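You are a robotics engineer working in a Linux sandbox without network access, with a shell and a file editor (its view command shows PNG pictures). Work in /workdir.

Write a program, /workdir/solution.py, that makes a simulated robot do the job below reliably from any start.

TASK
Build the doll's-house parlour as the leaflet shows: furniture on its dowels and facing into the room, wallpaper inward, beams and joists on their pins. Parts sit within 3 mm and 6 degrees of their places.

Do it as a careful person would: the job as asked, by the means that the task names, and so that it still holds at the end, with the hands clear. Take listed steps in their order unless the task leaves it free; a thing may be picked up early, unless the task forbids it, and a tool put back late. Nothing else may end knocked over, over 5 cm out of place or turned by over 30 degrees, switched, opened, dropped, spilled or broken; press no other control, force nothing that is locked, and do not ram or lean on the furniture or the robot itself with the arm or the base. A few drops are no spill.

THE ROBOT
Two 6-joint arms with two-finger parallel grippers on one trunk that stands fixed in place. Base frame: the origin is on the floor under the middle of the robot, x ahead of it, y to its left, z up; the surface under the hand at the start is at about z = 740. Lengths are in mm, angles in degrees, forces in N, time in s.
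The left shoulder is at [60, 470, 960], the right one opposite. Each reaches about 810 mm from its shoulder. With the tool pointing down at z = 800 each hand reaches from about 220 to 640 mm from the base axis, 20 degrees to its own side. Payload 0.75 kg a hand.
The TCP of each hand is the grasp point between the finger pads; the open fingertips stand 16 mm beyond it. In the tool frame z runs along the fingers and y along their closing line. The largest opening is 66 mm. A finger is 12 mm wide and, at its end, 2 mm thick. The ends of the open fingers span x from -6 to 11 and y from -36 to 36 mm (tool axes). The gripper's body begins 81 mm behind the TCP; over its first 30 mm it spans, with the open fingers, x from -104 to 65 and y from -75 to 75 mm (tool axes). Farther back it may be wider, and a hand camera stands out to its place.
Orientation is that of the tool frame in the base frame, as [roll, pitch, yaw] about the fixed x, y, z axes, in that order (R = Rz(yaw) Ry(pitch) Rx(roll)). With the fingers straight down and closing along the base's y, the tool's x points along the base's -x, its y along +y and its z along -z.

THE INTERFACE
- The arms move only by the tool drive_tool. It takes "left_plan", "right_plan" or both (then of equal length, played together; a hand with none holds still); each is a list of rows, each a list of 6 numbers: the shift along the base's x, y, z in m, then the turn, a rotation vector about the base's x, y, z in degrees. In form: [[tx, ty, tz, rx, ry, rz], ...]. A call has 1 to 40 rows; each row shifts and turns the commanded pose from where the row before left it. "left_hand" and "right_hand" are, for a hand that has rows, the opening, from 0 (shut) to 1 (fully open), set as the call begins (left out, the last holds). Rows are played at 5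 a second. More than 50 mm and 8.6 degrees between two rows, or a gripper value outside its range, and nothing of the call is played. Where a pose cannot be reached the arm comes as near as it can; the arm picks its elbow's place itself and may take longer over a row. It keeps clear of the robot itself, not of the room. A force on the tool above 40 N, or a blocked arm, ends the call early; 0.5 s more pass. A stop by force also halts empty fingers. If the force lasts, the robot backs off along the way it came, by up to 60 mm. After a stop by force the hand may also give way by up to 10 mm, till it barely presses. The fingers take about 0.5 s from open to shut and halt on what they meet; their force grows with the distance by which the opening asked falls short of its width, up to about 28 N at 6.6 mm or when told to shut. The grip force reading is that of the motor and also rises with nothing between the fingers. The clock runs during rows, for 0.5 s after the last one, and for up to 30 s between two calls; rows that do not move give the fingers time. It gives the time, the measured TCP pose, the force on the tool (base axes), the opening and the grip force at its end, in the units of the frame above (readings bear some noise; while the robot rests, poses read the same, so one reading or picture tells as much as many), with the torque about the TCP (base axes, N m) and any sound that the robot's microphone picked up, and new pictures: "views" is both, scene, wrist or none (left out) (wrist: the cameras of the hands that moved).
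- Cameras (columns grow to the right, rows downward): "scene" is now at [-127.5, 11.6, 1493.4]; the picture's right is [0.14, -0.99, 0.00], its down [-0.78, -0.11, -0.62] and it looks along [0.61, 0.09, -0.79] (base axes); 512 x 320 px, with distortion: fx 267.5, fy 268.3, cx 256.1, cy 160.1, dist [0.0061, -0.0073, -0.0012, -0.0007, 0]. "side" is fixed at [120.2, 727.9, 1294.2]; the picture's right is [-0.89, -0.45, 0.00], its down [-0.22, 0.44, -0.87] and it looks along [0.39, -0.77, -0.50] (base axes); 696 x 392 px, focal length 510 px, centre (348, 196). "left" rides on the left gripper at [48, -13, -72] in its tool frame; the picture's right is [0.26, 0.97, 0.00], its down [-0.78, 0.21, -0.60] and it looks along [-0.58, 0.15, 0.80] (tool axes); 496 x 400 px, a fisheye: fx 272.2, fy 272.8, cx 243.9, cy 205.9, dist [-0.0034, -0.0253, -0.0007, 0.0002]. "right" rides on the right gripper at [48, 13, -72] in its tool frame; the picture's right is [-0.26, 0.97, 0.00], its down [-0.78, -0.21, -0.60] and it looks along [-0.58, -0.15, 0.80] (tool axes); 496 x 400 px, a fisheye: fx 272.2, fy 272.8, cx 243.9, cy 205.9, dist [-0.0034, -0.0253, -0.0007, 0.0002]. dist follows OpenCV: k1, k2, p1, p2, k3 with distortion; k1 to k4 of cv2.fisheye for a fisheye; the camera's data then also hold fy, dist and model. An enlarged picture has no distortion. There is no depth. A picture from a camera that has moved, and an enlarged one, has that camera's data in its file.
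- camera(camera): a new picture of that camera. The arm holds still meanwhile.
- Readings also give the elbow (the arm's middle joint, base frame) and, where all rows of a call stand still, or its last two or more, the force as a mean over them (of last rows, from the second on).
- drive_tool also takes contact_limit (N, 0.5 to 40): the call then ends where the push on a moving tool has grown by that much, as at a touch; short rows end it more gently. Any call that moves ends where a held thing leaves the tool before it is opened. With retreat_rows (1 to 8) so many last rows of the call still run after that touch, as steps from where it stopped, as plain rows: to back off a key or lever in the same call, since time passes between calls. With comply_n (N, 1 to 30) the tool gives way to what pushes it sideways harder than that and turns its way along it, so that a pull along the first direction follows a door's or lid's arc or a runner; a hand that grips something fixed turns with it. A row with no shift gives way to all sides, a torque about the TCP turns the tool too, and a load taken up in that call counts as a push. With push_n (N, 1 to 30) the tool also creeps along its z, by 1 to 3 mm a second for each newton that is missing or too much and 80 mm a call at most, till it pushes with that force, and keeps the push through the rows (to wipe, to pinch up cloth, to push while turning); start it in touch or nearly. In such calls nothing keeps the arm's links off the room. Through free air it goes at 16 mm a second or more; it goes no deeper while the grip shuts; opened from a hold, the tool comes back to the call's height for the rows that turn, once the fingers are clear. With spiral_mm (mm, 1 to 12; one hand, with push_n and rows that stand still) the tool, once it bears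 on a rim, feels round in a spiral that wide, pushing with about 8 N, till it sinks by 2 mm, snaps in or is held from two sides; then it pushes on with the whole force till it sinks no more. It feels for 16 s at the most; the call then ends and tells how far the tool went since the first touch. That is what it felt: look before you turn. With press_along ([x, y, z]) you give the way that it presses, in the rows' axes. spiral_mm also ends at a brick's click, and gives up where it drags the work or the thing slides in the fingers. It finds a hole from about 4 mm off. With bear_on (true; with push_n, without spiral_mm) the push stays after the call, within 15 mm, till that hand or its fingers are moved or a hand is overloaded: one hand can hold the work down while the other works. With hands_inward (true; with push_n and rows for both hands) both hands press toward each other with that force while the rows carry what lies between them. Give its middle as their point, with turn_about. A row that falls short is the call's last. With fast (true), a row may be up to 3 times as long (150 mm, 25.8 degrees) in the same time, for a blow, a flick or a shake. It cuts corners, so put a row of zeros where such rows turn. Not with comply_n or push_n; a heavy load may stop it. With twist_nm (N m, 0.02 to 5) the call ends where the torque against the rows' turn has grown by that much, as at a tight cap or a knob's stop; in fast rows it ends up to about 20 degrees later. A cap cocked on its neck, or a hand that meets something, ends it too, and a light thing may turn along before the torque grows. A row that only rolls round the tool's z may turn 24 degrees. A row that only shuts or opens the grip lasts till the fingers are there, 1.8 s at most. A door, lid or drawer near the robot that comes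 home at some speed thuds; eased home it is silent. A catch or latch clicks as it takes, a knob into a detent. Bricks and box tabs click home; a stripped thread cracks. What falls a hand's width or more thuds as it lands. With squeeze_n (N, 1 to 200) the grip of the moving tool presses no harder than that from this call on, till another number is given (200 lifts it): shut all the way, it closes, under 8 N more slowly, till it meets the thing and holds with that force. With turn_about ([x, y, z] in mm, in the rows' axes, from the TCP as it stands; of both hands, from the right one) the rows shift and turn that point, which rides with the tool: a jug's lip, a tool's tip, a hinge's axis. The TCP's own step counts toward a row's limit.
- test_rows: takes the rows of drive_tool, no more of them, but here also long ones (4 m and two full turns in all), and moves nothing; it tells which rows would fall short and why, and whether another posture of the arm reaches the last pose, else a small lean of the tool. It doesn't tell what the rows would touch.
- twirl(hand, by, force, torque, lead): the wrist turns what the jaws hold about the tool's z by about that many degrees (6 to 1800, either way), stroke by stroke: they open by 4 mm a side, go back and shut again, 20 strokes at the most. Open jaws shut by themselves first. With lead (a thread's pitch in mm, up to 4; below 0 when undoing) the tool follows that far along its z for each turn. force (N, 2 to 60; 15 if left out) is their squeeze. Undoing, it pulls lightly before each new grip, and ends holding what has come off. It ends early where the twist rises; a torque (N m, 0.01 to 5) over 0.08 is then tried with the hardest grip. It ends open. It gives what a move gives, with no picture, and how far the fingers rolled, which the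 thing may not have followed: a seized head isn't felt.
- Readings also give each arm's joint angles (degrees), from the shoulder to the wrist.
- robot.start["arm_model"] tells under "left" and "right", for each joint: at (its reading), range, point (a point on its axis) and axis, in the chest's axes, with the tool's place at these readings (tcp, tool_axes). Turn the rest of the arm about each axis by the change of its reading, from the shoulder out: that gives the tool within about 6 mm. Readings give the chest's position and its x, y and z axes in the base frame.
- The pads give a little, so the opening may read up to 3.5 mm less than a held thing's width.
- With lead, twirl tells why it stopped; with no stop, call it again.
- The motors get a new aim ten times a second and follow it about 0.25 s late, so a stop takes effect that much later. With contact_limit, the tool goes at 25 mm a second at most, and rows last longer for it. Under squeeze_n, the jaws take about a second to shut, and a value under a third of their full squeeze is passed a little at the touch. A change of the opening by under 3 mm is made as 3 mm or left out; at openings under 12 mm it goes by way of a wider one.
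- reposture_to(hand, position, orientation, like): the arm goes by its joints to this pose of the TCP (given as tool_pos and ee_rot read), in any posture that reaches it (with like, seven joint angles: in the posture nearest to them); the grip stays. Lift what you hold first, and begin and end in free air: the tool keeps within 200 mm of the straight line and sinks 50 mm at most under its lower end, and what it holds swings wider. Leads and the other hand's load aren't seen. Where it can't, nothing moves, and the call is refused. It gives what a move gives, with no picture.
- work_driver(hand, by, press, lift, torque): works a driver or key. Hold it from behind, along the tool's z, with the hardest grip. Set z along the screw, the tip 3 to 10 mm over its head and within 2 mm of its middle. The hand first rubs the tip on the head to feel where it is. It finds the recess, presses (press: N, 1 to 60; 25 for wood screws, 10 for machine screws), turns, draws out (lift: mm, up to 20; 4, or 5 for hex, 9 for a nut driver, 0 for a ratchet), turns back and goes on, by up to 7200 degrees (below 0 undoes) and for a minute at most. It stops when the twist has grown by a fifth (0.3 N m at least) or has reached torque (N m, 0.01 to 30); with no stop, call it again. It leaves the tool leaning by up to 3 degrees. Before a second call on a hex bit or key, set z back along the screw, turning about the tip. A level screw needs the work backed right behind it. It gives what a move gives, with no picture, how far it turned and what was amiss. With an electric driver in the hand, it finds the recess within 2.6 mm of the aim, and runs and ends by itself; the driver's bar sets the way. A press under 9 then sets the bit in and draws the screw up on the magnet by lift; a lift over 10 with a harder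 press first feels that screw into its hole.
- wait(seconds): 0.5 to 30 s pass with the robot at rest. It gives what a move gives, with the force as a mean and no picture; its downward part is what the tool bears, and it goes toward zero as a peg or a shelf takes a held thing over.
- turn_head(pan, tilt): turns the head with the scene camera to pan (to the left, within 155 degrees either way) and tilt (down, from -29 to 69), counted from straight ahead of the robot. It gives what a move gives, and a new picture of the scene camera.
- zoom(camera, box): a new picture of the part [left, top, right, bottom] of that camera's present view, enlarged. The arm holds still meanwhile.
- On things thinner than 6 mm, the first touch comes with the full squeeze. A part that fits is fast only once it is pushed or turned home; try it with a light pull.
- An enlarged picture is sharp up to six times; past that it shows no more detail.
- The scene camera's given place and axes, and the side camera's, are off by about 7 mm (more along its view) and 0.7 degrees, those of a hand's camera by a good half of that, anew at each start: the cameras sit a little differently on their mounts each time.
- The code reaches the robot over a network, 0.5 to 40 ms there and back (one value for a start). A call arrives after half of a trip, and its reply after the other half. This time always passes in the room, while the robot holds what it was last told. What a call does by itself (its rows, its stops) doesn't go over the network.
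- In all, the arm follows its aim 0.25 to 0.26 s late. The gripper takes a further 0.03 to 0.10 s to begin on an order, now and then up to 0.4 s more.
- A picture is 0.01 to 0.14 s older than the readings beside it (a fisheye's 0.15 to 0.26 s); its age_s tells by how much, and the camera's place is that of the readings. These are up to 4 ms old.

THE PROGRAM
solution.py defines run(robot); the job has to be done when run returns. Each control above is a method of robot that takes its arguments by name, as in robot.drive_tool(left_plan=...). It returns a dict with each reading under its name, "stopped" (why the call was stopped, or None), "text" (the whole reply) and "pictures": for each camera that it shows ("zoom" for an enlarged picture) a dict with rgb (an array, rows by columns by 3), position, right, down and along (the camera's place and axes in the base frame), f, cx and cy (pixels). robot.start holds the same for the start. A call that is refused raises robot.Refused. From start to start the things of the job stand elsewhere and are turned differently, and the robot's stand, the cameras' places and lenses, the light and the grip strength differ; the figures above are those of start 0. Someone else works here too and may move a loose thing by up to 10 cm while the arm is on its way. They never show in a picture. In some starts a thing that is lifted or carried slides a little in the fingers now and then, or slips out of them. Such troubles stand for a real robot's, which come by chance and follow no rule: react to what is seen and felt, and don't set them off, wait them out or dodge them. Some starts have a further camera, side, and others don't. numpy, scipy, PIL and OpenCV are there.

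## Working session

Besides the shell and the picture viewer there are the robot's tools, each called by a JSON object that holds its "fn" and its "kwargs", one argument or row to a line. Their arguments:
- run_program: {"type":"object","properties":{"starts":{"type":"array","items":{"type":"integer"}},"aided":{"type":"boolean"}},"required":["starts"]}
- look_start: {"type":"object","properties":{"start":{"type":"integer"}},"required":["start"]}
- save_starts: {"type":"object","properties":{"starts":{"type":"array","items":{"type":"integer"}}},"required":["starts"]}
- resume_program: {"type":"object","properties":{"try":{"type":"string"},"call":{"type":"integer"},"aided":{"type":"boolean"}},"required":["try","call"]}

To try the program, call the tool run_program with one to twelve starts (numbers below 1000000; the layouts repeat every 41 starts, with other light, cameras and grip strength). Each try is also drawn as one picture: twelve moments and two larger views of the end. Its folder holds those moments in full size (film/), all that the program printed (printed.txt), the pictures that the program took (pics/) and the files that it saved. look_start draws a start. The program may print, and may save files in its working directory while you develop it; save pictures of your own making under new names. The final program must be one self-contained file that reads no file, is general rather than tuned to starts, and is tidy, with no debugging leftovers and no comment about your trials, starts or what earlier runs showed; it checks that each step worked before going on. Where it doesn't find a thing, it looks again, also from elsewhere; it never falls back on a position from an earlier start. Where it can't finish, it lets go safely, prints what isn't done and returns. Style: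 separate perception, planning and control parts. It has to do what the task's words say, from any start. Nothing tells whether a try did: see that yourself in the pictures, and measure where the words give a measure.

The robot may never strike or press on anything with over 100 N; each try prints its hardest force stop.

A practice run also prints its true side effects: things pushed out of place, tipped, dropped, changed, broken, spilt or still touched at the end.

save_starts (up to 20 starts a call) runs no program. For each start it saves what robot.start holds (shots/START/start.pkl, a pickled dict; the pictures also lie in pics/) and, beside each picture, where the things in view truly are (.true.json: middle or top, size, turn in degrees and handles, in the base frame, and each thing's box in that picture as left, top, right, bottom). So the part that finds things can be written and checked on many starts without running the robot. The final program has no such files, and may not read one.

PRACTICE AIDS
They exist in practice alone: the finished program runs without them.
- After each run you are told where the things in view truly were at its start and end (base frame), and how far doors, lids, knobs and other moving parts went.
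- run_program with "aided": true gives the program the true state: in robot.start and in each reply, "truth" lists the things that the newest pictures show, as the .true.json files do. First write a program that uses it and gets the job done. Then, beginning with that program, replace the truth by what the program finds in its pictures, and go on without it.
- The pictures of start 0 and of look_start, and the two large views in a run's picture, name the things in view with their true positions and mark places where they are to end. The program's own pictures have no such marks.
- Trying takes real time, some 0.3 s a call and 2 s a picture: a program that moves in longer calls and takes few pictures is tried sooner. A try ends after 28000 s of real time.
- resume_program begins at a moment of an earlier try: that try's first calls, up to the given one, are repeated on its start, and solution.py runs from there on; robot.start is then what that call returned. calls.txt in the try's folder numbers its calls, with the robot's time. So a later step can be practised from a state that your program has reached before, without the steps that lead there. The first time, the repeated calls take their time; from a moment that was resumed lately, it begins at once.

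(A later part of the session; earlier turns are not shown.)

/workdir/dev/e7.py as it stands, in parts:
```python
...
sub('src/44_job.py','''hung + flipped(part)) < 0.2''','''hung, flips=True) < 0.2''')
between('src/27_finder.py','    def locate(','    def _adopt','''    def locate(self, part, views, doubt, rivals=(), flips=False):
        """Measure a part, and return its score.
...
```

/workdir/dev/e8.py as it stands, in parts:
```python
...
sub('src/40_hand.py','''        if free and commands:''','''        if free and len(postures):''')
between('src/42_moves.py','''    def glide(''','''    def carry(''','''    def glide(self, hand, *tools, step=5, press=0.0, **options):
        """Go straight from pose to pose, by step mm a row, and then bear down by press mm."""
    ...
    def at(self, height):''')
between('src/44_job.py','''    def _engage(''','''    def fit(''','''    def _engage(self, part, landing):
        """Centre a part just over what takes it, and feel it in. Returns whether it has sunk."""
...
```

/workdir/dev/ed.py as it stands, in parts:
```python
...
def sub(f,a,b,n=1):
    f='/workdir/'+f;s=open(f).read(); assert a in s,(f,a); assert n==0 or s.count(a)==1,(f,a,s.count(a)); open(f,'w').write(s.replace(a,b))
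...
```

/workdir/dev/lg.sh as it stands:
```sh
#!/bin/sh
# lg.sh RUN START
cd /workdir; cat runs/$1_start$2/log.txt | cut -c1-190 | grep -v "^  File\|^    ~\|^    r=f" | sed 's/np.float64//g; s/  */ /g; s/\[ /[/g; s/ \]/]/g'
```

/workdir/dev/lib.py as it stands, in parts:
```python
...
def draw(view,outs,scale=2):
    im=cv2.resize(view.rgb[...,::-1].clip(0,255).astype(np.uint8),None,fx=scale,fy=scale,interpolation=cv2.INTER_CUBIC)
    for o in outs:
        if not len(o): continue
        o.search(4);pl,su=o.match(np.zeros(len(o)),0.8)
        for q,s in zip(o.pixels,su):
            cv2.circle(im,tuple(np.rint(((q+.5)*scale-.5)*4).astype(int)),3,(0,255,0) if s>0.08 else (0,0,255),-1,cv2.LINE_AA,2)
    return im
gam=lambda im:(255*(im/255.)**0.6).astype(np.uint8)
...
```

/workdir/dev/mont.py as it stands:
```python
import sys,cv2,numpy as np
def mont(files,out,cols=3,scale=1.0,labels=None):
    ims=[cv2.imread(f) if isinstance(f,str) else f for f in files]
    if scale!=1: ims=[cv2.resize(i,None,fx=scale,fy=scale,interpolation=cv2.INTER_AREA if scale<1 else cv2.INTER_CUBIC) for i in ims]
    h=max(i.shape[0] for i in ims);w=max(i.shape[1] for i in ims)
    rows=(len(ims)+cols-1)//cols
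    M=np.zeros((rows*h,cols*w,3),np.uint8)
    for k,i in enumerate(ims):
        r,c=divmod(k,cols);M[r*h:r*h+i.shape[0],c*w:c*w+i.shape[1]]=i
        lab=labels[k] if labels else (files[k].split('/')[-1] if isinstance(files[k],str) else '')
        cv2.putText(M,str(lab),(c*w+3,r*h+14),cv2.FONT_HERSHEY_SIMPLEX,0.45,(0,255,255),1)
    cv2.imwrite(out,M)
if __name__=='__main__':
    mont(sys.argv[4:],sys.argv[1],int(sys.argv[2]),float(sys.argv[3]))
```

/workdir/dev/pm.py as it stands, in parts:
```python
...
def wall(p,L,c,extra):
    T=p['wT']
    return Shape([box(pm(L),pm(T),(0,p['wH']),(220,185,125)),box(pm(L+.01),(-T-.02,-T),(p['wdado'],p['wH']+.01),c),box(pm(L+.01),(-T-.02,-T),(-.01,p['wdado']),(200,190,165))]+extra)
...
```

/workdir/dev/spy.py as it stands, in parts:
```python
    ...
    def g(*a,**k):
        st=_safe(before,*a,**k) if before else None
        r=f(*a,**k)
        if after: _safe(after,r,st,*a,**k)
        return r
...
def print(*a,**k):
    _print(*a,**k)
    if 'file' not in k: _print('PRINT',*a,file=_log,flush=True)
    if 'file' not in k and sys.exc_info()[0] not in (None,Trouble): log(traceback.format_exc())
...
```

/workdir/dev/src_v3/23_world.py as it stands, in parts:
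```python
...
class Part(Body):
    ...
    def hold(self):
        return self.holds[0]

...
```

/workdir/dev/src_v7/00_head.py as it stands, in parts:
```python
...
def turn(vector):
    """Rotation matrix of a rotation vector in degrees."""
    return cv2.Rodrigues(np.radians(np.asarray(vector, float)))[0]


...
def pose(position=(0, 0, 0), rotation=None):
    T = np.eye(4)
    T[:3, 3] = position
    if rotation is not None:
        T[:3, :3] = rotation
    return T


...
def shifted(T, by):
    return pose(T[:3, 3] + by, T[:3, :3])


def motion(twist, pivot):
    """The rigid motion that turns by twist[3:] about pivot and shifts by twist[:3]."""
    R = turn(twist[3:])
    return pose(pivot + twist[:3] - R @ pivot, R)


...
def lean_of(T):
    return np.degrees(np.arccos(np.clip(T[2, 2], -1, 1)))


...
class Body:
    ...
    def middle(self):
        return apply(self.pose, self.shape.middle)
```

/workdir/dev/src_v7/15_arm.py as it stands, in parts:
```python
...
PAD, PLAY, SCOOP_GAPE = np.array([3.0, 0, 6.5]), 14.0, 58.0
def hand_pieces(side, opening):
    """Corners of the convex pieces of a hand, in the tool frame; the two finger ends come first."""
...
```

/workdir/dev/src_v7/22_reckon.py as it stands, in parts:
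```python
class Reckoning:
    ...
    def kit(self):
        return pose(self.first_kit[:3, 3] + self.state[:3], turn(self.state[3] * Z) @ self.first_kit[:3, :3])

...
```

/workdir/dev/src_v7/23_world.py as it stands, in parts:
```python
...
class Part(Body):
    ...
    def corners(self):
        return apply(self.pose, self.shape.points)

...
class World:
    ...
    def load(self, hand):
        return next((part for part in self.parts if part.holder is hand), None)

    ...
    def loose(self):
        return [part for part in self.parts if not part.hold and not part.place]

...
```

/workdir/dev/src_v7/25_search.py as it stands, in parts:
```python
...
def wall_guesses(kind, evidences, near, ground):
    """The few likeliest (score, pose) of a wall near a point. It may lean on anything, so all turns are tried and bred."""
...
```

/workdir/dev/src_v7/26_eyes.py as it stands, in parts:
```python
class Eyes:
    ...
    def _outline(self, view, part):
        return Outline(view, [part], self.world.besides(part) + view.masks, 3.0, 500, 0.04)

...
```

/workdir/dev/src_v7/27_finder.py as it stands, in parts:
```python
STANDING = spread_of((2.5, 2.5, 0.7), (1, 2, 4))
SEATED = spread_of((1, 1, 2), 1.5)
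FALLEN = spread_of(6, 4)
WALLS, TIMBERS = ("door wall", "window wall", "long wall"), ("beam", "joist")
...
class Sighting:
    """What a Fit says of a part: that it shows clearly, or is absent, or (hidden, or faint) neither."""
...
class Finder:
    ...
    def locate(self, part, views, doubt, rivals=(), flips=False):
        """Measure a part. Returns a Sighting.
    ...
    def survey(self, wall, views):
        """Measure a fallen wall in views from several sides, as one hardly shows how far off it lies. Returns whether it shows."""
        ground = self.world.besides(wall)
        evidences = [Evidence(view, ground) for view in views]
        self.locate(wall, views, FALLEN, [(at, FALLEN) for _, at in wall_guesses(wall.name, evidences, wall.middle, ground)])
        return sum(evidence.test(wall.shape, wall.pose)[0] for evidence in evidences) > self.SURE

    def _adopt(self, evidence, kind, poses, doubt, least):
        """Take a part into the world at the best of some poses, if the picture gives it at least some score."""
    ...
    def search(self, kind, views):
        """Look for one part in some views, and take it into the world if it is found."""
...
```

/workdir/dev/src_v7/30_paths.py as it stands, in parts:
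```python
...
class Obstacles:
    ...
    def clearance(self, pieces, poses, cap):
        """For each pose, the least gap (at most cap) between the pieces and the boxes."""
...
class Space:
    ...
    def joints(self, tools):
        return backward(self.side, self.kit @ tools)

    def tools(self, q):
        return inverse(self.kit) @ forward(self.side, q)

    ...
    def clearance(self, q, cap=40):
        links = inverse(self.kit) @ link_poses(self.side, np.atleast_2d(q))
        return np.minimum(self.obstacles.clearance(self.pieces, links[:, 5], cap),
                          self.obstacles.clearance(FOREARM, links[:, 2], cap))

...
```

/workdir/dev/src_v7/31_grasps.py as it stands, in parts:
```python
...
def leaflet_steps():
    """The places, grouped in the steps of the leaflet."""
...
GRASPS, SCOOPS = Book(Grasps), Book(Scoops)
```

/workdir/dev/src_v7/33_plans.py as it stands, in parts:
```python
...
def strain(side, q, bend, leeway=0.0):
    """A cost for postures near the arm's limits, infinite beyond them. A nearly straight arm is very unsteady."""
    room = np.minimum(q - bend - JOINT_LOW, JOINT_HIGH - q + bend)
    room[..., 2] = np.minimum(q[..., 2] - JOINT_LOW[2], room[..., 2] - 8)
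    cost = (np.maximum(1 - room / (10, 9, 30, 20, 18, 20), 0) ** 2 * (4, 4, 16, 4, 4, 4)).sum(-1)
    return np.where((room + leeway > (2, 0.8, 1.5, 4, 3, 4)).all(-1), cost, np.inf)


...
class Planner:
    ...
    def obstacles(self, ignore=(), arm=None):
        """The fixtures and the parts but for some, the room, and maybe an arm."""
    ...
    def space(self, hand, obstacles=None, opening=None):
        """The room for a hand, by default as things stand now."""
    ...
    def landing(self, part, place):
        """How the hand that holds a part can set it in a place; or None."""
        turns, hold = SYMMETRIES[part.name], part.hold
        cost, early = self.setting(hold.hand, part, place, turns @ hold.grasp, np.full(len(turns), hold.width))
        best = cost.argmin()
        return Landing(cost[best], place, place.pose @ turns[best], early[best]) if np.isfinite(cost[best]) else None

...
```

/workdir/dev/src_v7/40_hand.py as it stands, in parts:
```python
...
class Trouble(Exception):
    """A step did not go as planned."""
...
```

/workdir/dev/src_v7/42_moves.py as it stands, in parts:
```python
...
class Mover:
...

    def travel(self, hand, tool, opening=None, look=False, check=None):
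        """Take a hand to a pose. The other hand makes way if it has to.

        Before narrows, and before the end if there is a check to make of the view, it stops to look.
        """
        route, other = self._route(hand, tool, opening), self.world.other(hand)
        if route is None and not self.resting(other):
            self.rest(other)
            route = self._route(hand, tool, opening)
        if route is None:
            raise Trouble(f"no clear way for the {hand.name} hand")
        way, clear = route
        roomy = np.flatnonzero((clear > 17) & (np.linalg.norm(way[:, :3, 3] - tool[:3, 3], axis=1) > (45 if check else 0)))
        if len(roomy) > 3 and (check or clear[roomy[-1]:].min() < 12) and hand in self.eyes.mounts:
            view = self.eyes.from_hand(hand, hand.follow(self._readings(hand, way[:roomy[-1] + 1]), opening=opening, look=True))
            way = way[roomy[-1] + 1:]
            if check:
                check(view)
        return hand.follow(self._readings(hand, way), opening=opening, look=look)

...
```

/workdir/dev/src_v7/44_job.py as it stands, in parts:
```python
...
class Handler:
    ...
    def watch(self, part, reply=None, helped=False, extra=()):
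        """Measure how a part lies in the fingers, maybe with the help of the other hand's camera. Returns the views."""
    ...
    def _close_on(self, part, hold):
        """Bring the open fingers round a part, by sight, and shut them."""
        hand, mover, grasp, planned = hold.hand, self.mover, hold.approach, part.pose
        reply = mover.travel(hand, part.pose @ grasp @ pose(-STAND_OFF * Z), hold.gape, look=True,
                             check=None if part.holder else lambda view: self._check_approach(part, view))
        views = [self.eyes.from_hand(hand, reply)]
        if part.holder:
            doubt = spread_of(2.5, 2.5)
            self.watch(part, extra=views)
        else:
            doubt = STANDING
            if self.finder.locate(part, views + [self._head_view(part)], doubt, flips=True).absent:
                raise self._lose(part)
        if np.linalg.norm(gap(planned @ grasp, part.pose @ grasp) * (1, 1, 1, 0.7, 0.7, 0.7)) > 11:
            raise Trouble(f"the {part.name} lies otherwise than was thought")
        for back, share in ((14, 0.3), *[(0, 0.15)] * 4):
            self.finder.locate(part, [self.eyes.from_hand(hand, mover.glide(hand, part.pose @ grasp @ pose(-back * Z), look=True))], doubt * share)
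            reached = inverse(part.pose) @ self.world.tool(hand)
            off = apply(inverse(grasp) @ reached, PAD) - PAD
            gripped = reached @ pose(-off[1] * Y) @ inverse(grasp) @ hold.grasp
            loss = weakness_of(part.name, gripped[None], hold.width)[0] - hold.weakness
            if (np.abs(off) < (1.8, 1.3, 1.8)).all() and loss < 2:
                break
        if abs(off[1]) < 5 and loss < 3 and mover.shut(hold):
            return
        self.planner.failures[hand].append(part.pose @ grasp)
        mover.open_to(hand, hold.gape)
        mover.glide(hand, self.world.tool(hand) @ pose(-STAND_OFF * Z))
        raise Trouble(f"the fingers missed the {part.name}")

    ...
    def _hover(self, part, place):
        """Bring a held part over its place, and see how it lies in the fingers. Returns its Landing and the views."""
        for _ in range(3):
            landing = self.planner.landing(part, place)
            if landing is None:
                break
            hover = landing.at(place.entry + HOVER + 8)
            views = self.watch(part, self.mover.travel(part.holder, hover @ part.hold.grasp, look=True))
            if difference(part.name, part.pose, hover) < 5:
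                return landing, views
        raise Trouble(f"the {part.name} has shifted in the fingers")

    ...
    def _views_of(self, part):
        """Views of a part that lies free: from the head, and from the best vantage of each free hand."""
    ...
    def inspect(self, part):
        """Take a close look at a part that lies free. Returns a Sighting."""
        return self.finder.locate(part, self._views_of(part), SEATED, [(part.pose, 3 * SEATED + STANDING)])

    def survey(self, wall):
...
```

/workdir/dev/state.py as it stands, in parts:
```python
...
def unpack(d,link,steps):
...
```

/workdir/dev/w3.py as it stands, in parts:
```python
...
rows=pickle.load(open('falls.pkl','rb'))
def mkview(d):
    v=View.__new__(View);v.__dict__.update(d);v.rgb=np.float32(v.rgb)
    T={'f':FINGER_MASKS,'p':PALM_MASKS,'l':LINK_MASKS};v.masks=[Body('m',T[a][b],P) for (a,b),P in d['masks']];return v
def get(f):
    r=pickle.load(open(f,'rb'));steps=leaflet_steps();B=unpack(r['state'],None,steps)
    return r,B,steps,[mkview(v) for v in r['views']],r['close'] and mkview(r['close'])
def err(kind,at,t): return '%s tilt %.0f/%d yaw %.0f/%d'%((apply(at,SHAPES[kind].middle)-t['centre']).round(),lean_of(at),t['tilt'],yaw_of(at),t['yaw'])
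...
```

```bash
cd /workdir; dev/lg.sh 045 208 | awk '/^PART post c28/{f=1} f' | head -48 | cut -c1-170; for s in 229 207 213 212; do echo == $s; dev/lg.sh 045 $s | awk '/^DROP/{f=1} f' | grep -E "PART|PRINT|DROP|SEARCH|SURVEY|GONE|FITTED|INSPECT|plan |LAY|NO ROUTE|closed" | cut -c1-170 | head -40; done
```

```text
PART post c28 cpu 41 wall 148
 plan post 1.1 ['r w18 at[0 0 48] tilt30 az89'] 6.8s
 plan post 2.9 ['r w18 at[0 0 85] tilt30 az90'] 5.6s
 plan post 4.1 ['l w18 at[0 0 85] tilt60 az1'] 5.5s
 plan post 3.6 ['l w18 at[0 0 77] tilt60 az-89'] 3.4s
 route r 17 rows clear [40 40 40 40 40 40 40 40 40 40 40 40 40 32 17 11 16] 0.0s
 look r [0.59 -2.34 -1.03 -0.36 0.24 -0.05] sd [0.5 0.51 0.29 0.13 0.14 0.05]
 travel r err [1.08 -1.03 -1.8 -0.34 -0.05 0.04] q [58. 36. 85. 26. 35. 135.] t 82 c31
 look r [0.47 0.28 0.43 0.14 0.06 -0.21] sd [0.45 0.4 0.25 0.12 0.13 0.05]
 fit#17 post free d [0.1 -0.1 -0.2 -0.2 0.3 0.4] ('sh 0.67 b390', [134, 105]) at [-144.8 193.9 13.9] lean 0.1 yaw -90.1 ERR [0.6 0.1 -0.1] tilt 0/0 yaw -90/-90
 glide r by [-0.9 10.9 -16.1] err [1.5 -1.4 0.5 -0.1 0.1 -0.3] F [0. 1. -1.] op 31.0
 fit#18 post free d [0. -0.1 -0.2 -0.1 -0.2 0.] ('sh 0.49 b51', [128]) at [-144.7 193.8 13.7] lean 0.2 yaw -90.1 ERR [0.4 0.1 -0.3] tilt 0/0 yaw -90/-90
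 rec1 post faint
 glide r by [-0.9 9.3 -12.2] err [0.1 -0.7 -0.9 -0. 0.2 0.] F [-1. 2. -0.] op 31.0
 fit#19 post free d [0. 0. 0. 0. 0. 0.] ('sh 0.35 b-41', [104]) at [-144.7 193.8 13.7] lean 0.2 yaw -90.1 ERR [0.4 0.1 -0.3] tilt 0/0 yaw -90/-90
 rec2 post ABSENT
 open r 0 -> 17.1 grip 33.1 F [1. 2. -1.]
 open r 0 -> 17.1 grip 32.5 F [1. 1. 0.]
 closed right 17.5 17.1 c36
 glide r by [-0. -2. 31.5] err [0.7 0.3 1.2 0.1 -0.4 0.] F [1. 3. -0.] op 17.1
 fit#20 post held d [-0.3 0.7 0.1 0.7 0.8 -0.1] ('sh 0.43 b95', [77, 78]) at [-142.5 192.9 46.5] lean 0.6 yaw -90.1 ERR [0.8 -0.5 -0.5] tilt 1/1 yaw -90/-90
 rec3 post faint
 fit#21 post held d [0. 0. -0. 0. 0. -0.] ('sh 0.43 b90', [76, 77]) at [-142.5 193. 46.5] lean 0.6 yaw -90.1 ERR [0.8 -0.5 -0.5] tilt 1/1 yaw -90/-90
 rec4 post faint
 plan post -0.4 ['r w18 at[0 0 47] tilt30 az89'] 1.6s
 fit post [65. 100. 18.] c38
 route r 8 rows clear [40 40 40 40 40 40 25 13] 0.1s
 travel r err [0.57 -2.48 -0.89 -0.07 -0.1 -0.01] q [36. 53. 51. 28. 59. 118.] t 101 c39
 look r [0.78 1.91 2.52 0.4 -0.23 -0.03] sd [0.4 0.56 0.33 0.14 0.11 0.07]
 fit#22 post held d [0.3 -1.7 -0.7 -0.5 -0.4 -0.2] ('sh 0.49 b206', [82, 90]) at [67. 98. 43.] lean 0.7 yaw -90.3 ERR [0.6 0.3 -1.] tilt 1/0 yaw -90/-90
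 rec5 post faint
 fit#23 post held d [-0. -0.1 0.1 0.1 0. -0.3] ('sh 0.38 b24', [46, 86]) at [67. 97.9 43.] lean 0.7 yaw -90.6 ERR [0.6 0. -1.] tilt 1/0 yaw -91/-90
 rec6 post ABSENT
PRINT At the post: the post does not show in the right hand
REVIEW c40
 KIT True moved [-0.01 -0.04 -0.01] at [0.21 0.04 -0.03] F 0 0 c41
PART post c44 cpu 57 wall 246
 plan post -0.4 ['r w18 at[-1 0 47] tilt30 az88'] 0.7s
 fit post [65. 100. 18.] c44
 route r 30 rows clear [40 40 40 40 40 40 40 40 40 40 40 40 40 40 26] 0.1s
 travel r err [1.89 1.25 1.03 -0.36 0.1 -0.17] q [51. 54. 49. -26. 59. -116.] t 120 c46
 look r [-0.14 0.33 -0.14 0.23 0.17 0.12] sd [0.47 0.39 0.29 0.13 0.14 0.05]
 fit#24 post held d [0.5 -0.2 -0.9 -0.4 0. 0.5] ('sh 0.46 b78', [112]) at [67. 101.3 42.] lean 0.6 yaw -179.6 ERR [1.5 -0.2 0.] tilt 1/0 yaw -180/-180
 rec7 post faint
 fit#25 post held d [0. 0. -0.4 -0. 0. 0.1] ('sh 0.46 b81', [114]) at [67. 101.3 41.7] lean 0.7 yaw -179.5 ERR [1.6 -0.1 -0.3] tilt 1/0 yaw -180/-180
 rec8 post faint
 route l 11 rows clear [40 40 40 40 40 40 40 40 40 35 23] 0.0s
 travel l err [-1.53 -0.48 0.47 0.08 0.03 -0.2] q [28. 38. 76. 45. 56. -83.] t 129 c48
== 229
DROP long wall row 3 of 15 from [68. 232. 170.] lean 5
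 SEARCH long wall None c225
 SURVEY long wall True 3 [44. 226. 49.] ERR [0.1 -0.4 0.4] tilt 24/24 yaw -94/-95 c230
PART long wall c230 cpu 130 wall 943
 plan long wall 13.9 ['r w4 at[52 0 99] tilt38 az51'] 8.2s
 NO ROUTE right
PRINT long no clear way for the right hand
 SURVEY long wall True 3 [44. 226. 49.] ERR [0.3 -0.5 0.3] tilt 24/24 yaw -95/-95 c236
PART long wall c239 cpu 138 wall 989
 plan long wall 13.7 ['r w4 at[52 0 99] tilt38 az51'] 4.8s
 NO ROUTE right
PRINT long no clear way for the right hand
 SURVEY long wall True 3 [44. 226. 49.] ERR [0.2 -0.4 0.3] tilt 24/24 yaw -95/-95 c245
PART long wall c248 cpu 146 wall 1032
 plan long wall 13.4 ['r w4 at[52 0 99] tilt38 az51'] 3.6s
 NO ROUTE right
PRINT long no clear way for the right hand
 SURVEY long wall True 3 [44. 226. 49.] ERR [0.2 -0.4 0.5] tilt 24/24 yaw -95/-95 c254
PART window wall c257 cpu 154 wall 1070
 plan window wall 9.9 ['l w4 at[8 0 105] tilt40 az-93'] 3.4s
PRINT wind the fingers missed the window wall
 SURVEY long wall True 3 [44. 226. 49.] ERR [0.3 0.4 0.4] tilt 24/24 yaw -94/-94 c275
PART window wall c278 cpu 165 wall 1165
 plan window wall 14.1 ['l w4 at[-56 0 39] tilt62 az-87', 'r w4 at[-36 0 10] tilt160 az0', 'l w4 at[32 0 99] tilt40 az0'] 4.8s
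 closed left 4.0 2.7 c286
 plan window wall 12.2 ['l w4 at[-55 0 39] tilt61 az-87', 'r w4 at[-36 0 10] tilt160 az0', 'l w4 at[8 0 105] tilt40 az0'] 8.8s
DROP window wall row 21 of 28 from [-133. 165. 206.] lean 122
 SURVEY long wall True 3 [20. 228. 19.] ERR [-0.2 0.1 -0.2] tilt 90/90 yaw -92/-92 c300
 SEARCH window wall None c309
 SURVEY window wall False 3 [-149. 145. 72.] ERR [206.7 -35.1 725.8] tilt 128/12 yaw -108/-50 c314
 SEARCH window wall None c315
 SEARCH window wall None c316
 SEARCH window wall None c317
 SEARCH window wall None c318
 SEARCH window wall None c319
 SEARCH window wall None c320
 SEARCH window wall None c322
 SEARCH window wall None c323
 SEARCH window wall None c324
 SEARCH window wall None c325
== 207
DROP long wall row 3 of 17 from [97. 278. 188.] lean 2
PART long wall c203 cpu 116 wall 706
 plan long wall 8.2 ['l w4 at[-26 0 99] tilt70 az-91', 'r w4 at[26 0 99] tilt40 az90'] 6.6s
 closed left 4.0 3.0 c211
 plan long wall 7.4 ['l w4 at[-26 0 100] tilt70 az-92', 'r w4 at[26 0 99] tilt40 az90'] 2.6s
 closed right 4.0 3.0 c223
 plan long wall 3.7 ['r w4 at[30 1 95] tilt59 az90'] 2.0s
 FITTED long wall [-0.35 0.33 -0.16] lean 0.2 t 514 c271
PART window wall c282 cpu 144 wall 980
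 plan window wall 4.1 ['l w4 at[36 0 90] tilt30 az-95'] 3.2s
 closed left 4.0 2.9 c290
 plan window wall 2.0 ['l w4 at[36 0 89] tilt29 az-94'] 2.4s
DROP window wall row 29 of 33 from [10. 118. 233.] lean 2
 SEARCH window wall None c309
 SURVEY window wall True 3 [120. 126. 58.] ERR [9.1 1.9 -0.6] tilt 174/90 yaw -172/98 c314
PART window wall c314 cpu 161 wall 1108
 plan window wall 15.8 ['SCOOP l w4 at[-39 0 2] tilt40 az15', 'r w4 at[-52 0 47] tilt90 az0', 'l w4 at[-32 0 97] tilt10 az0'] 5.2s
 closed left 4 3.2 c325
 plan window wall 11.5 ['l w4 at[-44 -1 -3] tilt43 az-6', 'r w4 at[40 0 10] tilt60 az180', 'l w4 at[36 0 90] tilt30 az0'] 3.6s
PRINT wind the window wall lies otherwise than was thought
PART window wall c336 cpu 172 wall 1217
 plan window wall 10.8 ['l w4 at[-40 -2 2] tilt57 az-93', 'r w4 at[-48 0 90] tilt130 az0', 'l w4 at[36 0 90] tilt30 az0'] 5.3s
 closed right 4.0 2.9 c347
 plan window wall 7.0 ['r w4 at[-48 0 91] tilt44 az110', 'l w4 at[36 0 90] tilt30 az0'] 2.0s
 closed left 4.0 2.9 c363
 plan window wall 2.3 ['l w4 at[29 1 99] tilt30 az-72'] 1.7s
PRINT wind the window wall has shifted in the fingers
 LAY ASIDE window wall c428
 plan window wall 2.2 ['l w4 at[28 1 98] tilt31 az4'] 0.4s
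 plan window wall 3.0 ['l w4 at[28 1 98] tilt31 az4'] 0.3s
 plan window wall 2.2 ['l w4 at[28 1 98] tilt31 az4'] 0.3s
 plan window wall 9.5 ['l w4 at[28 1 98] tilt31 az4', 'r w4 at[-52 0 10] tilt160 az-90', 'l w4 at[36 0 39] tilt10 az-90'] 1.2s
PRINT ['long d1 ok', 'wind d1 FAIL', 'door d0 FAIL'] c444 cpu 238 wall 1709
== 213
DROP long wall row 8 of 13 from [87. 70. 226.] lean 2
 SEARCH long wall (array([132.6, 118.9, 27.1]), 'lean 64 yaw -88') c222
 SURVEY long wall True 3 [139. 120. 23.] ERR [0.4 -0.4 -0.4] tilt 67/67 yaw -88/-88 c227
PART long wall c227 cpu 132 wall 838
 plan long wall None 2.2s
PRINT long no way to bring a long wall to its place
 SURVEY long wall True 3 [139. 120. 23.] ERR [0.5 -0.3 -0.4] tilt 68/67 yaw -88/-88 c233
PART long wall c236 cpu 140 wall 893
 plan long wall None 4.2s
PRINT long no way to bring a long wall to its place
 SURVEY long wall True 3 [139. 120. 23.] ERR [0.5 -0.2 -0.4] tilt 68/67 yaw -88/-88 c242
PART long wall c245 cpu 147 wall 935
 plan long wall None 3.4s
PRINT long no way to bring a long wall to its place
 SURVEY long wall True 3 [139. 120. 23.] ERR [0.5 -0.3 -0.3] tilt 68/67 yaw -88/-88 c251
PART window wall c254 cpu 154 wall 975
 plan window wall 4.1 ['l w4 at[36 0 90] tilt20 az-98'] 6.2s
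 closed left 4.0 2.8 c262
 plan window wall 2.0 ['l w4 at[37 0 89] tilt19 az-96'] 1.4s
DROP window wall row 6 of 32 from [49. 285. 179.] lean 13
 SURVEY long wall True 3 [139. 120. 22.] ERR [0.5 -0.4 -0.7] tilt 67/67 yaw -88/-88 c276
 SEARCH window wall (array([48.8, 381.5, 12.7]), 'lean 97 yaw -139') c286
 SURVEY window wall True 2 [52. 384. 8.] ERR [-0.4 -0.2 0.] tilt 97/97 yaw -139/-138 c289
PART window wall c289 cpu 171 wall 1101
 plan window wall 15.7 ['SCOOP l w4 at[36 0 2] tilt78 az92', 'r w4 at[-40 0 10] tilt120 az0', 'l w4 at[36 0 90] tilt20 az0'] 3.6s
 closed left 4 5.6 c298
 plan window wall 11.1 ['l w4 at[34 0 1] tilt58 az90', 'r w4 at[-40 0 10] tilt120 az0', 'l w4 at[36 0 90] tilt20 az0'] 3.5s
 closed right 4.0 2.8 c308
 plan window wall 7.0 ['r w4 at[-40 0 9] tilt47 az120', 'l w4 at[36 0 90] tilt20 az0'] 2.4s
 closed left 4.0 2.8 c323
 plan window wall 2.1 ['l w4 at[37 1 88] tilt38 az-20'] 2.0s
 FITTED window wall [-1.78 0.32 -0.06] lean 0.7 t 748 c362
 SURVEY long wall True 3 [140. 120. 22.] ERR [0.5 -0.5 -0.8] tilt 68/67 yaw -88/-88 c370
 SURVEY long wall True 3 [139. 120. 22.] ERR [0.4 -0.4 -0.5] tilt 68/67 yaw -88/-88 c379
PART door wall c382 cpu 211 wall 1465
 plan door wall 6.8 ['l w4 at[-40 0 76] tilt61 az-90', 'r w4 at[0 0 99] tilt30 az-0'] 6.2s
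 closed left 4.0 2.8 c390
 plan door wall 6.2 ['l w4 at[-38 0 76] tilt61 az-91', 'r w4 at[0 0 99] tilt30 az-0'] 1.8s
DROP door wall row 24 of 31 from [-105. 65. 216.] lean 33
 LAY ASIDE door wall c397
== 212
DROP long wall row 6 of 12 from [-7. -46. 249.] lean 2
 GONE [('post', array([65., -100., 73.]))]
 rec7 post GONE ERR [-6.3 -1. -1.1] tilt 0/5 yaw 180/-180
 INSPECT post {'clear': np.False_, 'absent': np.True_} [65.2 -100.17 17.92] c253
 SEARCH long wall (array([22. , -89.5, 60.4]), 'lean 44 yaw -86') c261
 SEARCH post None c262
 SURVEY long wall True 3 [24. -90. 59.] ERR [0.3 -0.7 -0.3] tilt 44/44 yaw -86/-86 c267
 SEARCH post None c268
 SEARCH post None c269
 SEARCH post None c270
 SEARCH post None c271
 SEARCH post None c272
 SEARCH post None c273
 SEARCH post None c275
 SEARCH post None c276
 SEARCH post None c277
 SEARCH post None c278
 SEARCH post None c279
 SEARCH post (array([132.5, -51.2, 8.6]), 'lean 89 yaw -16') c280
PART long wall c281 cpu 180 wall 1178
 plan long wall 14.2 ['SCOOP l w4 at[-92 0 47] tilt74 az-101', 'r w4 at[39 0 93] tilt70 az90'] 2.7s
 closed left 4 9.6 c289
 plan long wall 8.4 ['l w4 at[-90 0 45] tilt46 az-69', 'r w4 at[39 0 93] tilt70 az90'] 0.7s
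 closed right 4.0 3.2 c299
 plan long wall 6.3 ['r w4 at[39 0 90] tilt90 az99'] 1.2s
PRINT long the long wall has shifted in the fingers
 LAY ASIDE long wall c475
 plan long wall 6.8 ['r w4 at[38 1 90] tilt82 az91', 'l w4 at[0 0 99] tilt50 az-90'] 0.4s
 plan long wall 15.0 ['r w4 at[38 1 90] tilt82 az91', 'l w4 at[-52 0 99] tilt40 az-90'] 0.5s
 closed left 4.0 4.5 c483
 plan long wall 2.0 ['l w4 at[-3 -1 96] tilt64 az-86'] 0.2s
 FITTED long wall [0.24 0.42 0.47] lean 0.2 t 1018 c527
PRINT ['long d1 FAIL', 'wind d0 FAIL', 'door d0 FAIL'] c528 cpu 270 wall 2027
```

```bash
cd /workdir; python3 - <<'EOF'
import sys;sys.path.insert(0,'dev')
from ed import *
f='src/42_moves.py'
sub(f,'''    def travel(self, hand, tool, opening=None, look=False, check=None):
        """Take a hand to a pose. The other hand makes way if it has to.
''','''    def travel(self, hand, tool, opening=None, look=False, check=None, purpose=None):
        """Take a hand to a pose. The other hand makes way if it has to; if that is no help, plans shun the pose it was for.
''')
sub(f,'''        if route is None:
            raise Trouble(f"no clear''','''        if route is None:
            self.planner.failures[hand].append(tool if purpose is None else purpose)
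            raise Trouble(f"no clear''')
f='src/44_job.py'
sub(f,'''hold.gape, look=True,
''','''hold.gape, look=True, purpose=part.pose @ grasp,
''')
sub(f,'''            views = self.watch(part, self.mover.travel(part.holder, hover @ part.hold.grasp, look=True))
''','''            reply = self.mover.travel(part.holder, hover @ part.hold.grasp, look=True, purpose=landing.seat @ part.hold.grasp)
            views = self.watch(part, reply)
''')
sub(f,'''        """Take a close look at a part that lies free. Returns a Sighting."""
        return self.finder.locate(part, self._views_of(part), SEATED, [(part.pose, 3 * SEATED + STANDING)])
''','''        """Take a close look at a part that stands free, and may have been knocked askew. Returns a Sighting."""
        askew = [(part.pose @ pose(Z, turn(6 * axis)), 2 * SEATED) for axis in (X, -X, Y, -Y)]
        return self.finder.locate(part, self._views_of(part), SEATED, [(part.pose, 3 * SEATED + STANDING)] + askew)
''')
f='src/27_finder.py'
sub(f,'''        self.locate(wall, views, FALLEN, [(at, FALLEN) for _, at in wall_guesses(wall.name, evidences, wall.middle, ground)])
''','''        self.locate(wall, views, FALLEN, [(at, FALLEN) for _, at in wall_guesses(wall.name, evidences, wall.middle, ground)])
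        turned = [wall.pose @ motion(np.r_[0, 0, 0, angle * Y], wall.shape.middle) for angle in (90, 180, 270)]
        self.locate(wall, views, SEATED, [(at, FALLEN) for at in turned])
''')
EOF
cd dev; cat > w12.py <<'EOF'
from w3 import *
def ana(B,p):
    P=B.planner;sc=SCOOPS[p.name];tools=p.pose@sc.approaches;print(p.name,p.middle.round(),'lean',round(lean_of(p.pose)),'kit',B.world.reckoning.kit[:2,3].round(),'corners z',np.unique(p.corners[:8,2].round()))
    for h in B.world.hands:
        sp=P.space(h,P.obstacles([p]));q=sp.joints(tools@pose(-4*Z));st=strain(h.side,q,sp.bend);ok=np.isfinite(st)
        sp.pieces=hand_pieces(h.side,SCOOP_GAPE)
        if ok.any():
            c=sp.clearance(q[ok],10);k=np.flatnonzero(ok)[np.argsort(-c)[:3]]
            print('  ',h.name,'reach',ok.sum(),'of',len(ok),'clear',np.sort(c)[::-1][[0,min(5,len(c)-1),min(30,len(c)-1)]].round(1),[(tools[i][:3,3].round(),tools[i][:3,2].round(1)) for i in k[:2]])
        else: print('  ',h.name,'no reach')
for s,c in ((213,227),(216,None)):
    d='/workdir/runs/045_start%d/st/'%s;c=c or sorted(int(f[:-4]) for f in os.listdir(d))[-1];steps=leaflet_steps();B=unpack(pickle.load(open(d+'%d.pkl'%c,'rb')),None,steps)
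    for p in B.world.loose():
        if p.name in WALLS and lean_of(p.pose)>20: ana(B,p)
for k in (0,15,22,16):
    r,B,steps,views,close=get(rows[k]);kind,t=r['kind'],r['truth'];B.eyes.from_head=lambda pts:close;p=B.finder.search(kind,views);p.pose=shifted(p.pose,t['centre']-p.middle);ana(B,p)
EOF
OMP_NUM_THREADS=1 python3 w12.py | sed 's/array//g'; grep -n "SCOOP_GAPE" ../src/*.py | head -3; sed -n 1,150p ../src/30_paths.py
```

```text
long wall [139. 120.  23.] lean 67 kit [463.  26.] corners z [-1. -0.  3. 41. 44. 45.]
   left reach 714 of 5680 clear [ -2.   -6.6 -14. ] [(([157., 203.,  55.]), ([ 0.6, -0.7, -0.5])), (([159., 201.,  53.]), ([ 0.6, -0.7, -0.5]))]
   right reach 25 of 5680 clear [-28.9 -36.6 -59.6] [(([104.,  32.,  32.]), ([ 0.5,  0.8, -0.4])), (([106.,  35.,  31.]), ([ 0.5,  0.8, -0.4]))]
window wall [145. 107.   4.] lean 89 kit [558. -32.] corners z [-0.  1.  2.  3.  4.  5.  6.  7.]
   left reach 171 of 4688 clear [ -4.   -6.6 -15.4] [(([ 87., 146.,  28.]), ([ 0.8, -0.2, -0.6])), (([ 87., 140.,  29.]), ([ 0.8, -0.2, -0.6]))]
   right no reach
long wall [170. 128.  -1.] lean 95 kit [473.  17.] corners z [-9. -8. -5. -4.  1.  5.]
   left reach 424 of 5680 clear [ 0.4 -2.6 -7.2] [(([156., 212.,  22.]), ([ 0.3, -0.7, -0.7])), (([169., 211.,  21.]), ([ 0.3, -0.7, -0.7]))]
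   right no reach
long wall [177. 206.  -2.] lean 98 kit [529.  21.] corners z [-13. -12.  -9.  -8.   2.   3.   6.   7.]
   left reach 333 of 5680 clear [ 0.9 -3.9 -7. ] [(([151., 290.,  25.]), ([ 0.2, -0.7, -0.7])), (([152., 287.,  22.]), ([ 0.2, -0.7, -0.7]))]
   right no reach
long wall [177. 216.  -1.] lean 93 kit [470. -81.] corners z [-12.  -8.  -6.  -2.  -1.   3.   5.   9.]
   left reach 309 of 5680 clear [ -1.4  -4.4 -12.5] [(([184., 303.,  19.]), ([ 0.6, -0.4, -0.7])), (([182., 301.,  19.]), ([ 0.7, -0.1, -0.7]))]
   right no reach
window wall [-3. 64. 25.] lean 90 kit [557. -32.] corners z [18. 19. 22. 23. 27. 28. 31. 32.]
   left reach 533 of 4688 clear [ 1.8  0.9 -1.2] [(([-52.,  19.,  53.]), ([ 0.9, -0. , -0.5])), (([-52.,  13.,  53.]), ([ 0.9, -0. , -0.5]))]
   right reach 318 of 4688 clear [ 1.8  1.5 -0. ] [(([-52.,  19.,  53.]), ([ 0.9, -0. , -0.5])), (([-51.,  11.,  53.]), ([ 0.8,  0.3, -0.5]))]
../src/15_arm.py:76:PAD, PLAY, SCOOP_GAPE = np.array([3.0, 0, 6.5]), 14.0, 58.0
../src/23_world.py:12:        self.approach, self.gape, self.play = (grasp, self.opening, 4.5) if scoop is None else (scoop, SCOOP_GAPE, 12)
../src/31_grasps.py:172:                found += [(grasp, motion(np.r_[0, 0, 0, slant * edge], spot - 2 * up) @ shifted(grasp, (SCOOP_GAPE / 2 - 5) * up),


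# ======================================================================================
# Planning: clearance and paths
# ======================================================================================

SURROUNDINGS = [(np.array([brick((0, 60), (-310, 345), (0, 330))], float), pose((155, 0, BENCH_TOP), turn(24 * Y))),
                (np.array([brick((40, 340), (425, 660), (BENCH_TOP, 50)), brick((140, 340), (-640, -460), (BENCH_TOP, 35)),
                           brick((-700, 600), (-760, -650), (-100, 900))], float), np.eye(4))]
TRUNK = np.array([brick((-100, 180), both(600), (600, 842))]
                 + [brick((-100, 150), side * 470 + both(55), (600, 1015)) for side in (-1, 1)], float)


class Obstacles:
    """Boxes to keep clear of, from a list of (corners of pieces, pose)."""

    def __init__(self, groups):
        low = np.vstack([corners.min(1) for corners, _ in groups])
        high = np.vstack([corners.max(1) for corners, _ in groups])
        poses = np.array([T for corners, T in groups for _ in corners])
        self.half, self.axes = (high - low) / 2, poses[:, :3, :3]
        self.centre = np.einsum("kij,kj->ki", self.axes, (low + high) / 2) + poses[:, :3, 3]
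        self.extent = np.einsum("kij,kj->ki", np.abs(self.axes), self.half)

    def clearance(self, pieces, poses, cap):
        """For each pose, the least gap (at most cap) between the pieces and the boxes."""
        if not len(poses):
            return np.zeros(0)
        corners = np.einsum("nij,mcj->nmci", poses[:, :3, :3], pieces, optimize=True) + poses[:, None, None, :3, 3]
        low, high = corners.min(2), corners.max(2)
        near = np.flatnonzero(((self.centre + self.extent > low.min((0, 1)) - cap)
                               & (self.centre - self.extent < high.max((0, 1)) + cap)).all(1))
        apart = np.maximum(np.abs((low + high)[:, :, None] / 2 - self.centre[near])
                           - (high - low)[:, :, None] / 2 - self.extent[near], 0)
        n, m, k = np.nonzero((apart ** 2).sum(-1) < cap ** 2)
        least, k = np.full(len(poses), float(cap)), near[k]
        if len(n):
            c = ((corners[n, m] - self.centre[k, None]) @ self.axes[k]).astype(np.float32)
            edges = c[:, [2, 1, 4, 5, 6, 7]] - c[:, [0, 0, 0, 1, 2, 3]]
            faces = np.cross(edges[:, [0, 0, 0, 1, 1]], edges[:, [1, 2, 5, 2, 5]])
            own = np.eye(3, dtype=np.float32)
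            axes = np.concatenate([faces, np.broadcast_to(own, (len(c), 3, 3)),
                                   np.cross(edges[:, :, None], own).reshape(-1, 18, 3)], 1)
            length = np.linalg.norm(axes, axis=2)
            shadow = c @ axes.transpose(0, 2, 1)
            gaps = np.maximum(shadow.min(1), -shadow.max(1)) - (np.abs(axes) @ self.half[k, :, None])[..., 0]
            np.minimum.at(least, n, np.where(length > 1e-3, gaps / (length + 1e-9), -np.inf).max(1))
        return least


class Space:
    """The room that one arm has, with what it carries. Its joint angles are the true ones."""

    def __init__(self, side, kit, bend, obstacles, opening, load=None):
        self.side, self.kit, self.bend, self.obstacles = side, kit, bend, obstacles
        self.pieces, self.swung = hand_pieces(side, opening), None
        if load is not None:
            self.pieces = np.vstack([self.pieces, load])
            self.swung = np.vstack([apply(motion(np.r_[0, 0, 0, angle * Y], PAD), load) for angle in both(12)])

    def joints(self, tools):
        return backward(self.side, self.kit @ tools)

    def tools(self, q):
        return inverse(self.kit) @ forward(self.side, q)

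    def reaches(self, q, margin=0.0):
        return within_limits(q - self.bend, margin) & (q[..., 2] > JOINT_LOW[2] - 2 + margin)

    def clearance(self, q, cap=40):
        links = inverse(self.kit) @ link_poses(self.side, np.atleast_2d(q))
        return np.minimum(self.obstacles.clearance(self.pieces, links[:, 5], cap),
                          self.obstacles.clearance(FOREARM, links[:, 2], cap))

    def strides(self, q):
        """How far the hand's quickest corner goes between postures."""
        tools = forward(self.side, q)
        corners = np.einsum("nij,cj->nci", tools[:, :3, :3], self.pieces[:, [0, 3, 5, 6]].reshape(-1, 3))
        return np.linalg.norm(np.diff(corners + tools[:, None, :3, 3], axis=0), axis=2).max(1)

    def line(self, a, b, step=10):
        """Postures from a to b, straight in the joints."""
        length = self.strides(np.linspace(a, b, 5)).sum()
        return np.linspace(a, b, int(length / step) + 2)

    def straight(self, a, b, step=5):
        """Postures that take the tool straight from pose a to pose b."""
        count = int(np.linalg.norm(gap(a, b) * (1, 1, 1, 2, 2, 2)) / step) + 2
        return self.joints(np.array([blend(a, b, share) for share in np.linspace(0, 1, count)]))

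    def _ways_out(self, q):
        """Short ways from a posture into freer air: up, back along the fingers, toward the shoulder, or some of each."""
        tool, ways = self.tools(q), [q[None]]
        inward = unit((apply(inverse(self.kit), SHOULDER * (1, self.side, 1)) - tool[:3, 3]) * (1, 1, 0))
        for rise, back, pull in ((50, 0, 0), (110, 0, 0), (170, 0, 0), (40, 50, 0), (110, 60, 0), (0, 60, 0), (0, 40, 110)):
            for more in (0, 15, 40, 80):
                way = self.straight(tool, shifted(tool, rise * Z - back * tool[:3, 2] + (pull + more) * inward), 12)
                if self.reaches(way[2:]).all() and np.abs(np.diff(way, axis=0)).max() < 15:
                    ways.append(way)
                    break
        return ways

    def _weigh(self, way, least):
        """A way, its clearances, and a cost for its time and its narrows. A load may swing in the fingers, or fall."""
        room = clear = self.clearance(way)
        if clear.min() < least:
            return way, clear, np.inf
        cost = 1 / pace_for(clear)
        if self.swung is not None:
            tools = self.tools(way)
            room = np.minimum(clear, self.obstacles.clearance(self.swung, tools, 34) + 6)
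            cost += 0.03 * (tools[:, 2, 3] / 250) ** 2
        cost += np.maximum(1 - room / 14, 0) ** 2 + 0.3 * (1 - room / 40) ** 2
        return way, clear, self.strides(way) @ cost[1:]

    def _join(self, out, via, back):
        """The weighed way that takes one way out, passes a posture, and ends with another way out, reversed."""
        middle = self._weigh(np.vstack([self.line(out[0][-1], via)[1:], self.line(via, back[0][-1])[1:]]),
                             min(out[1][-1] - 1.2, back[1][-1] - 1.2, 6))
        return (np.vstack([out[0], middle[0], back[0][-2::-1]]), np.r_[out[1], middle[1], back[1][-2::-1]],
                out[2] + middle[2] + back[2])

    def route(self, start, goal):
        """A clear way between two postures and its clearances, or None."""
        ends = self.clearance(np.array([start, goal]))
        best = self._weigh(self.line(start, goal), min(ends.min() - 1.2, 3))
        if best[2] < 1.3 * self.strides(best[0]).sum() / pace_for(40) + 6:
            return best[:2]
        outs, ins = ([w for w in (self._weigh(way, min(end - 1.2, 2)) for way in self._ways_out(q)) if w[2] < np.inf]
                     for q, end in zip((start, goal), ends))
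        pairs = sorted(itertools.product(outs, ins), key=lambda p: p[0][2] + p[1][2] - 1.6 * (p[0][1][-1] + p[1][1][-1]))[:14]
        random, lead = np.random.default_rng(1), None
        for attempt, (out, back) in zip(range(250), itertools.cycle(pairs)):
            via, scatter = (out[0][-1] + back[0][-1]) / 2, random.normal(size=6) * (10, 14, 14, 25, 18, 35)
            if attempt >= 36 and lead:
                out, via, back = lead[0], lead[1] + 0.4 * scatter, lead[2]
            elif attempt >= len(pairs):
                via += scatter + (0, -12, 0, 0, 0, 0)
            via = np.clip(via, JOINT_LOW + 8, JOINT_HIGH - 8)
            tried = self._join(out, via, back)
            if tried[2] < best[2]:
                best, lead = tried, (out, via, back)
            if attempt >= 4 and best[2] < pairs[0][0][2] + pairs[0][1][2] + 22 or attempt >= 70 and best[2] < np.inf:
                break
        return best[:2] if best[2] < np.inf else None


def pace_for(clearance):
    """Millimetres a row at which the soft arm still keeps to its path closely enough."""
    return np.clip(1.3 * np.asarray(clearance, float), 6, 52)
```

```bash
cd /workdir/dev; for s in 212 218; do ./lg.sh 045 $s | grep -B3 "INSPECT post" | cut -c1-170; done; cat > w13.py <<'EOF'
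from w3 import *
for s,n in [tuple(map(int,a.split(':'))) for a in sys.argv[1:]]:
    r=pickle.load(open('/workdir/runs/045_start%d/rec/%03d.pkl'%(s,n),'rb'));steps=leaflet_steps();B=unpack(r['state'],None,steps);p=B.world.parts[r['index']];views=[mkview(v) for v in r['views']]
    B.handler._views_of=lambda p:views;g=B.handler.inspect(p);print(s,n,r['what'],p.name,g.__dict__,err(p.name,p.pose,r['truth']))
    ims=[]
    for k,v in enumerate(views):
        cv2.imwrite('/tmp/w13_%d_%d.png'%(s,k),gam(draw(v,[B.eyes._outline(v,p)],1)))
EOF
OMP_NUM_THREADS=1 python3 w9.py 3 4 5 9 15 19 21 22 25 | cut -c1-120
```

```text
 route r 9 rows clear [40 40 40 40 40 40 40 40 40] 0.0s
 fit#64 post free d [0. 0. 0. 0. 0. 0.] ('sh 0.35 b-107', [50, 55, 64]) at [65.2 -100.2 17.9] lean 0.2 yaw 179.9 ERR [-6.3 -1. -1.1] tilt 0/5 yaw 180/-180
 rec8 post BAD ABSENT
 INSPECT post {'clear': np.False_, 'absent': np.True_} [65.2 -100.17 17.92] c253
 look r [-1.71 1.53 -0.58 0.12 0.27 -0.01] sd [0.32 0.36 0.46 0.07 0.11 0.07]
 route r 14 rows clear [40 40 40 40 40 40 40 40 40 40 40 40 40 40] 0.0s
 fit#68 post free d [-0.9 1. 1.2 -6.8 -2.2 -0.1] ('sh 0.69 b532', [109, 103, 45]) at [63.9 100.9 18.8] lean 7.2 yaw 90.5 ERR [0.2 -0.1 -0.6] tilt 7/7 yaw 90/90
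 INSPECT post {'clear': np.True_, 'absent': np.False_} [63.95 100.95 18.8] c239multiprocessing.pool.RemoteTraceback: 
"""
Traceback (most recent call last):
  File "/workdir/dev/w9.py", line 24, in one
    return o+' => %s %s %s px %s t%.0f'%(err(kind,p.pose,t),s.__dict__,['%.2f'%Evidence(v,g).test(p.shape,p.pose)[0] for v in [close]+fv],[v.project(t['centre']).round() for v in fv],time.time()-t0)
                                                            ^^^^^^^^^^
AttributeError: 'numpy.bool' object has no attribute '__dict__'. Did you mean: '__dir__'?
"""

The above exception was the direct cause of the following exception:

Traceback (most recent call last):
  File "/workdir/dev/w9.py", line 27, in <module>
    for o in P.imap(one,[int(a) for a in sys.argv[1:]] or range(len(rows))):
             ~~~~~~^^^^^^^^^^^^^^^^^^^^^^^^^^^^^^^^^^^^^^^^^^^^^^^^^^^^^^^^
AttributeError: 'numpy.bool' object has no attribute '__dict__'. Did you mean: '__dir__'?
```

```bash
cd /workdir/dev; sed -i 's/s.__dict__,/s,/' w9.py; OMP_NUM_THREADS=1 python3 w13.py 212:8;  OMP_NUM_THREADS=1 python3 w9.py 3 4 5 9 15 19 21 22 25 | cut -c1-120; python3 mont.py /tmp/w13.png 3 1 /tmp/w13_212_*.png
```

```text
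212 8 locate post {'clear': np.False_, 'absent': np.True_} [-6. -1. -1.] tilt 0/5 yaw 180/-180
 3 door wall   [ 4.  2. -4.] tilt 91/90 yaw -49/-49 => [-0.  0.  1.] tilt 90/90 yaw -48/-49 True ['2.01', '2.17', '1.18'
 4 door wall   [-2. -0.  2.] tilt 90/90 yaw -84/-84 => [-1. -0.  1.] tilt 90/90 yaw -84/-84 True ['2.22', '2.03', '1.15'
 5 long wall   [ 2. -0. -2.] tilt 55/54 yaw -76/-77 => [ 1. -0. -1.] tilt 54/54 yaw -77/-77 True ['2.26', '1.62', '0.00'
 9 long wall   [-8. -3. 10.] tilt 10/11 yaw -76/-77 => [-0. -0.  2.] tilt 11/11 yaw -76/-77 True ['1.30', '0.93', '0.45'
15 long wall   [-62. -23.  54.] tilt 98/95 yaw -92/-93 => [-5. -1.  3.] tilt 95/95 yaw -94/-93 True ['1.44', '0.73', '1.
19 long wall   [ 2.  0. -2.] tilt 42/41 yaw -104/-104 => [ 0.  0. -0.] tilt 41/41 yaw -104/-104 True ['2.01', '1.54', '1
21 long wall   [ 2.  1. -2.] tilt 60/58 yaw -126/-129 => [-1.  0.  1.] tilt 60/58 yaw -129/-129 True ['1.55', '0.92', '1
22 long wall   [-21.  -3.  19.] tilt 93/93 yaw -122/-122 => [-2.  1.  0.] tilt 92/93 yaw -122/-122 True ['1.57', '1.00',
25 long wall   [-0.  0.  3.] tilt 89/90 yaw 179/179 => [2. 1. 1.] tilt 88/90 yaw 178/179 True ['1.81', '1.93', '1.43'] p
```

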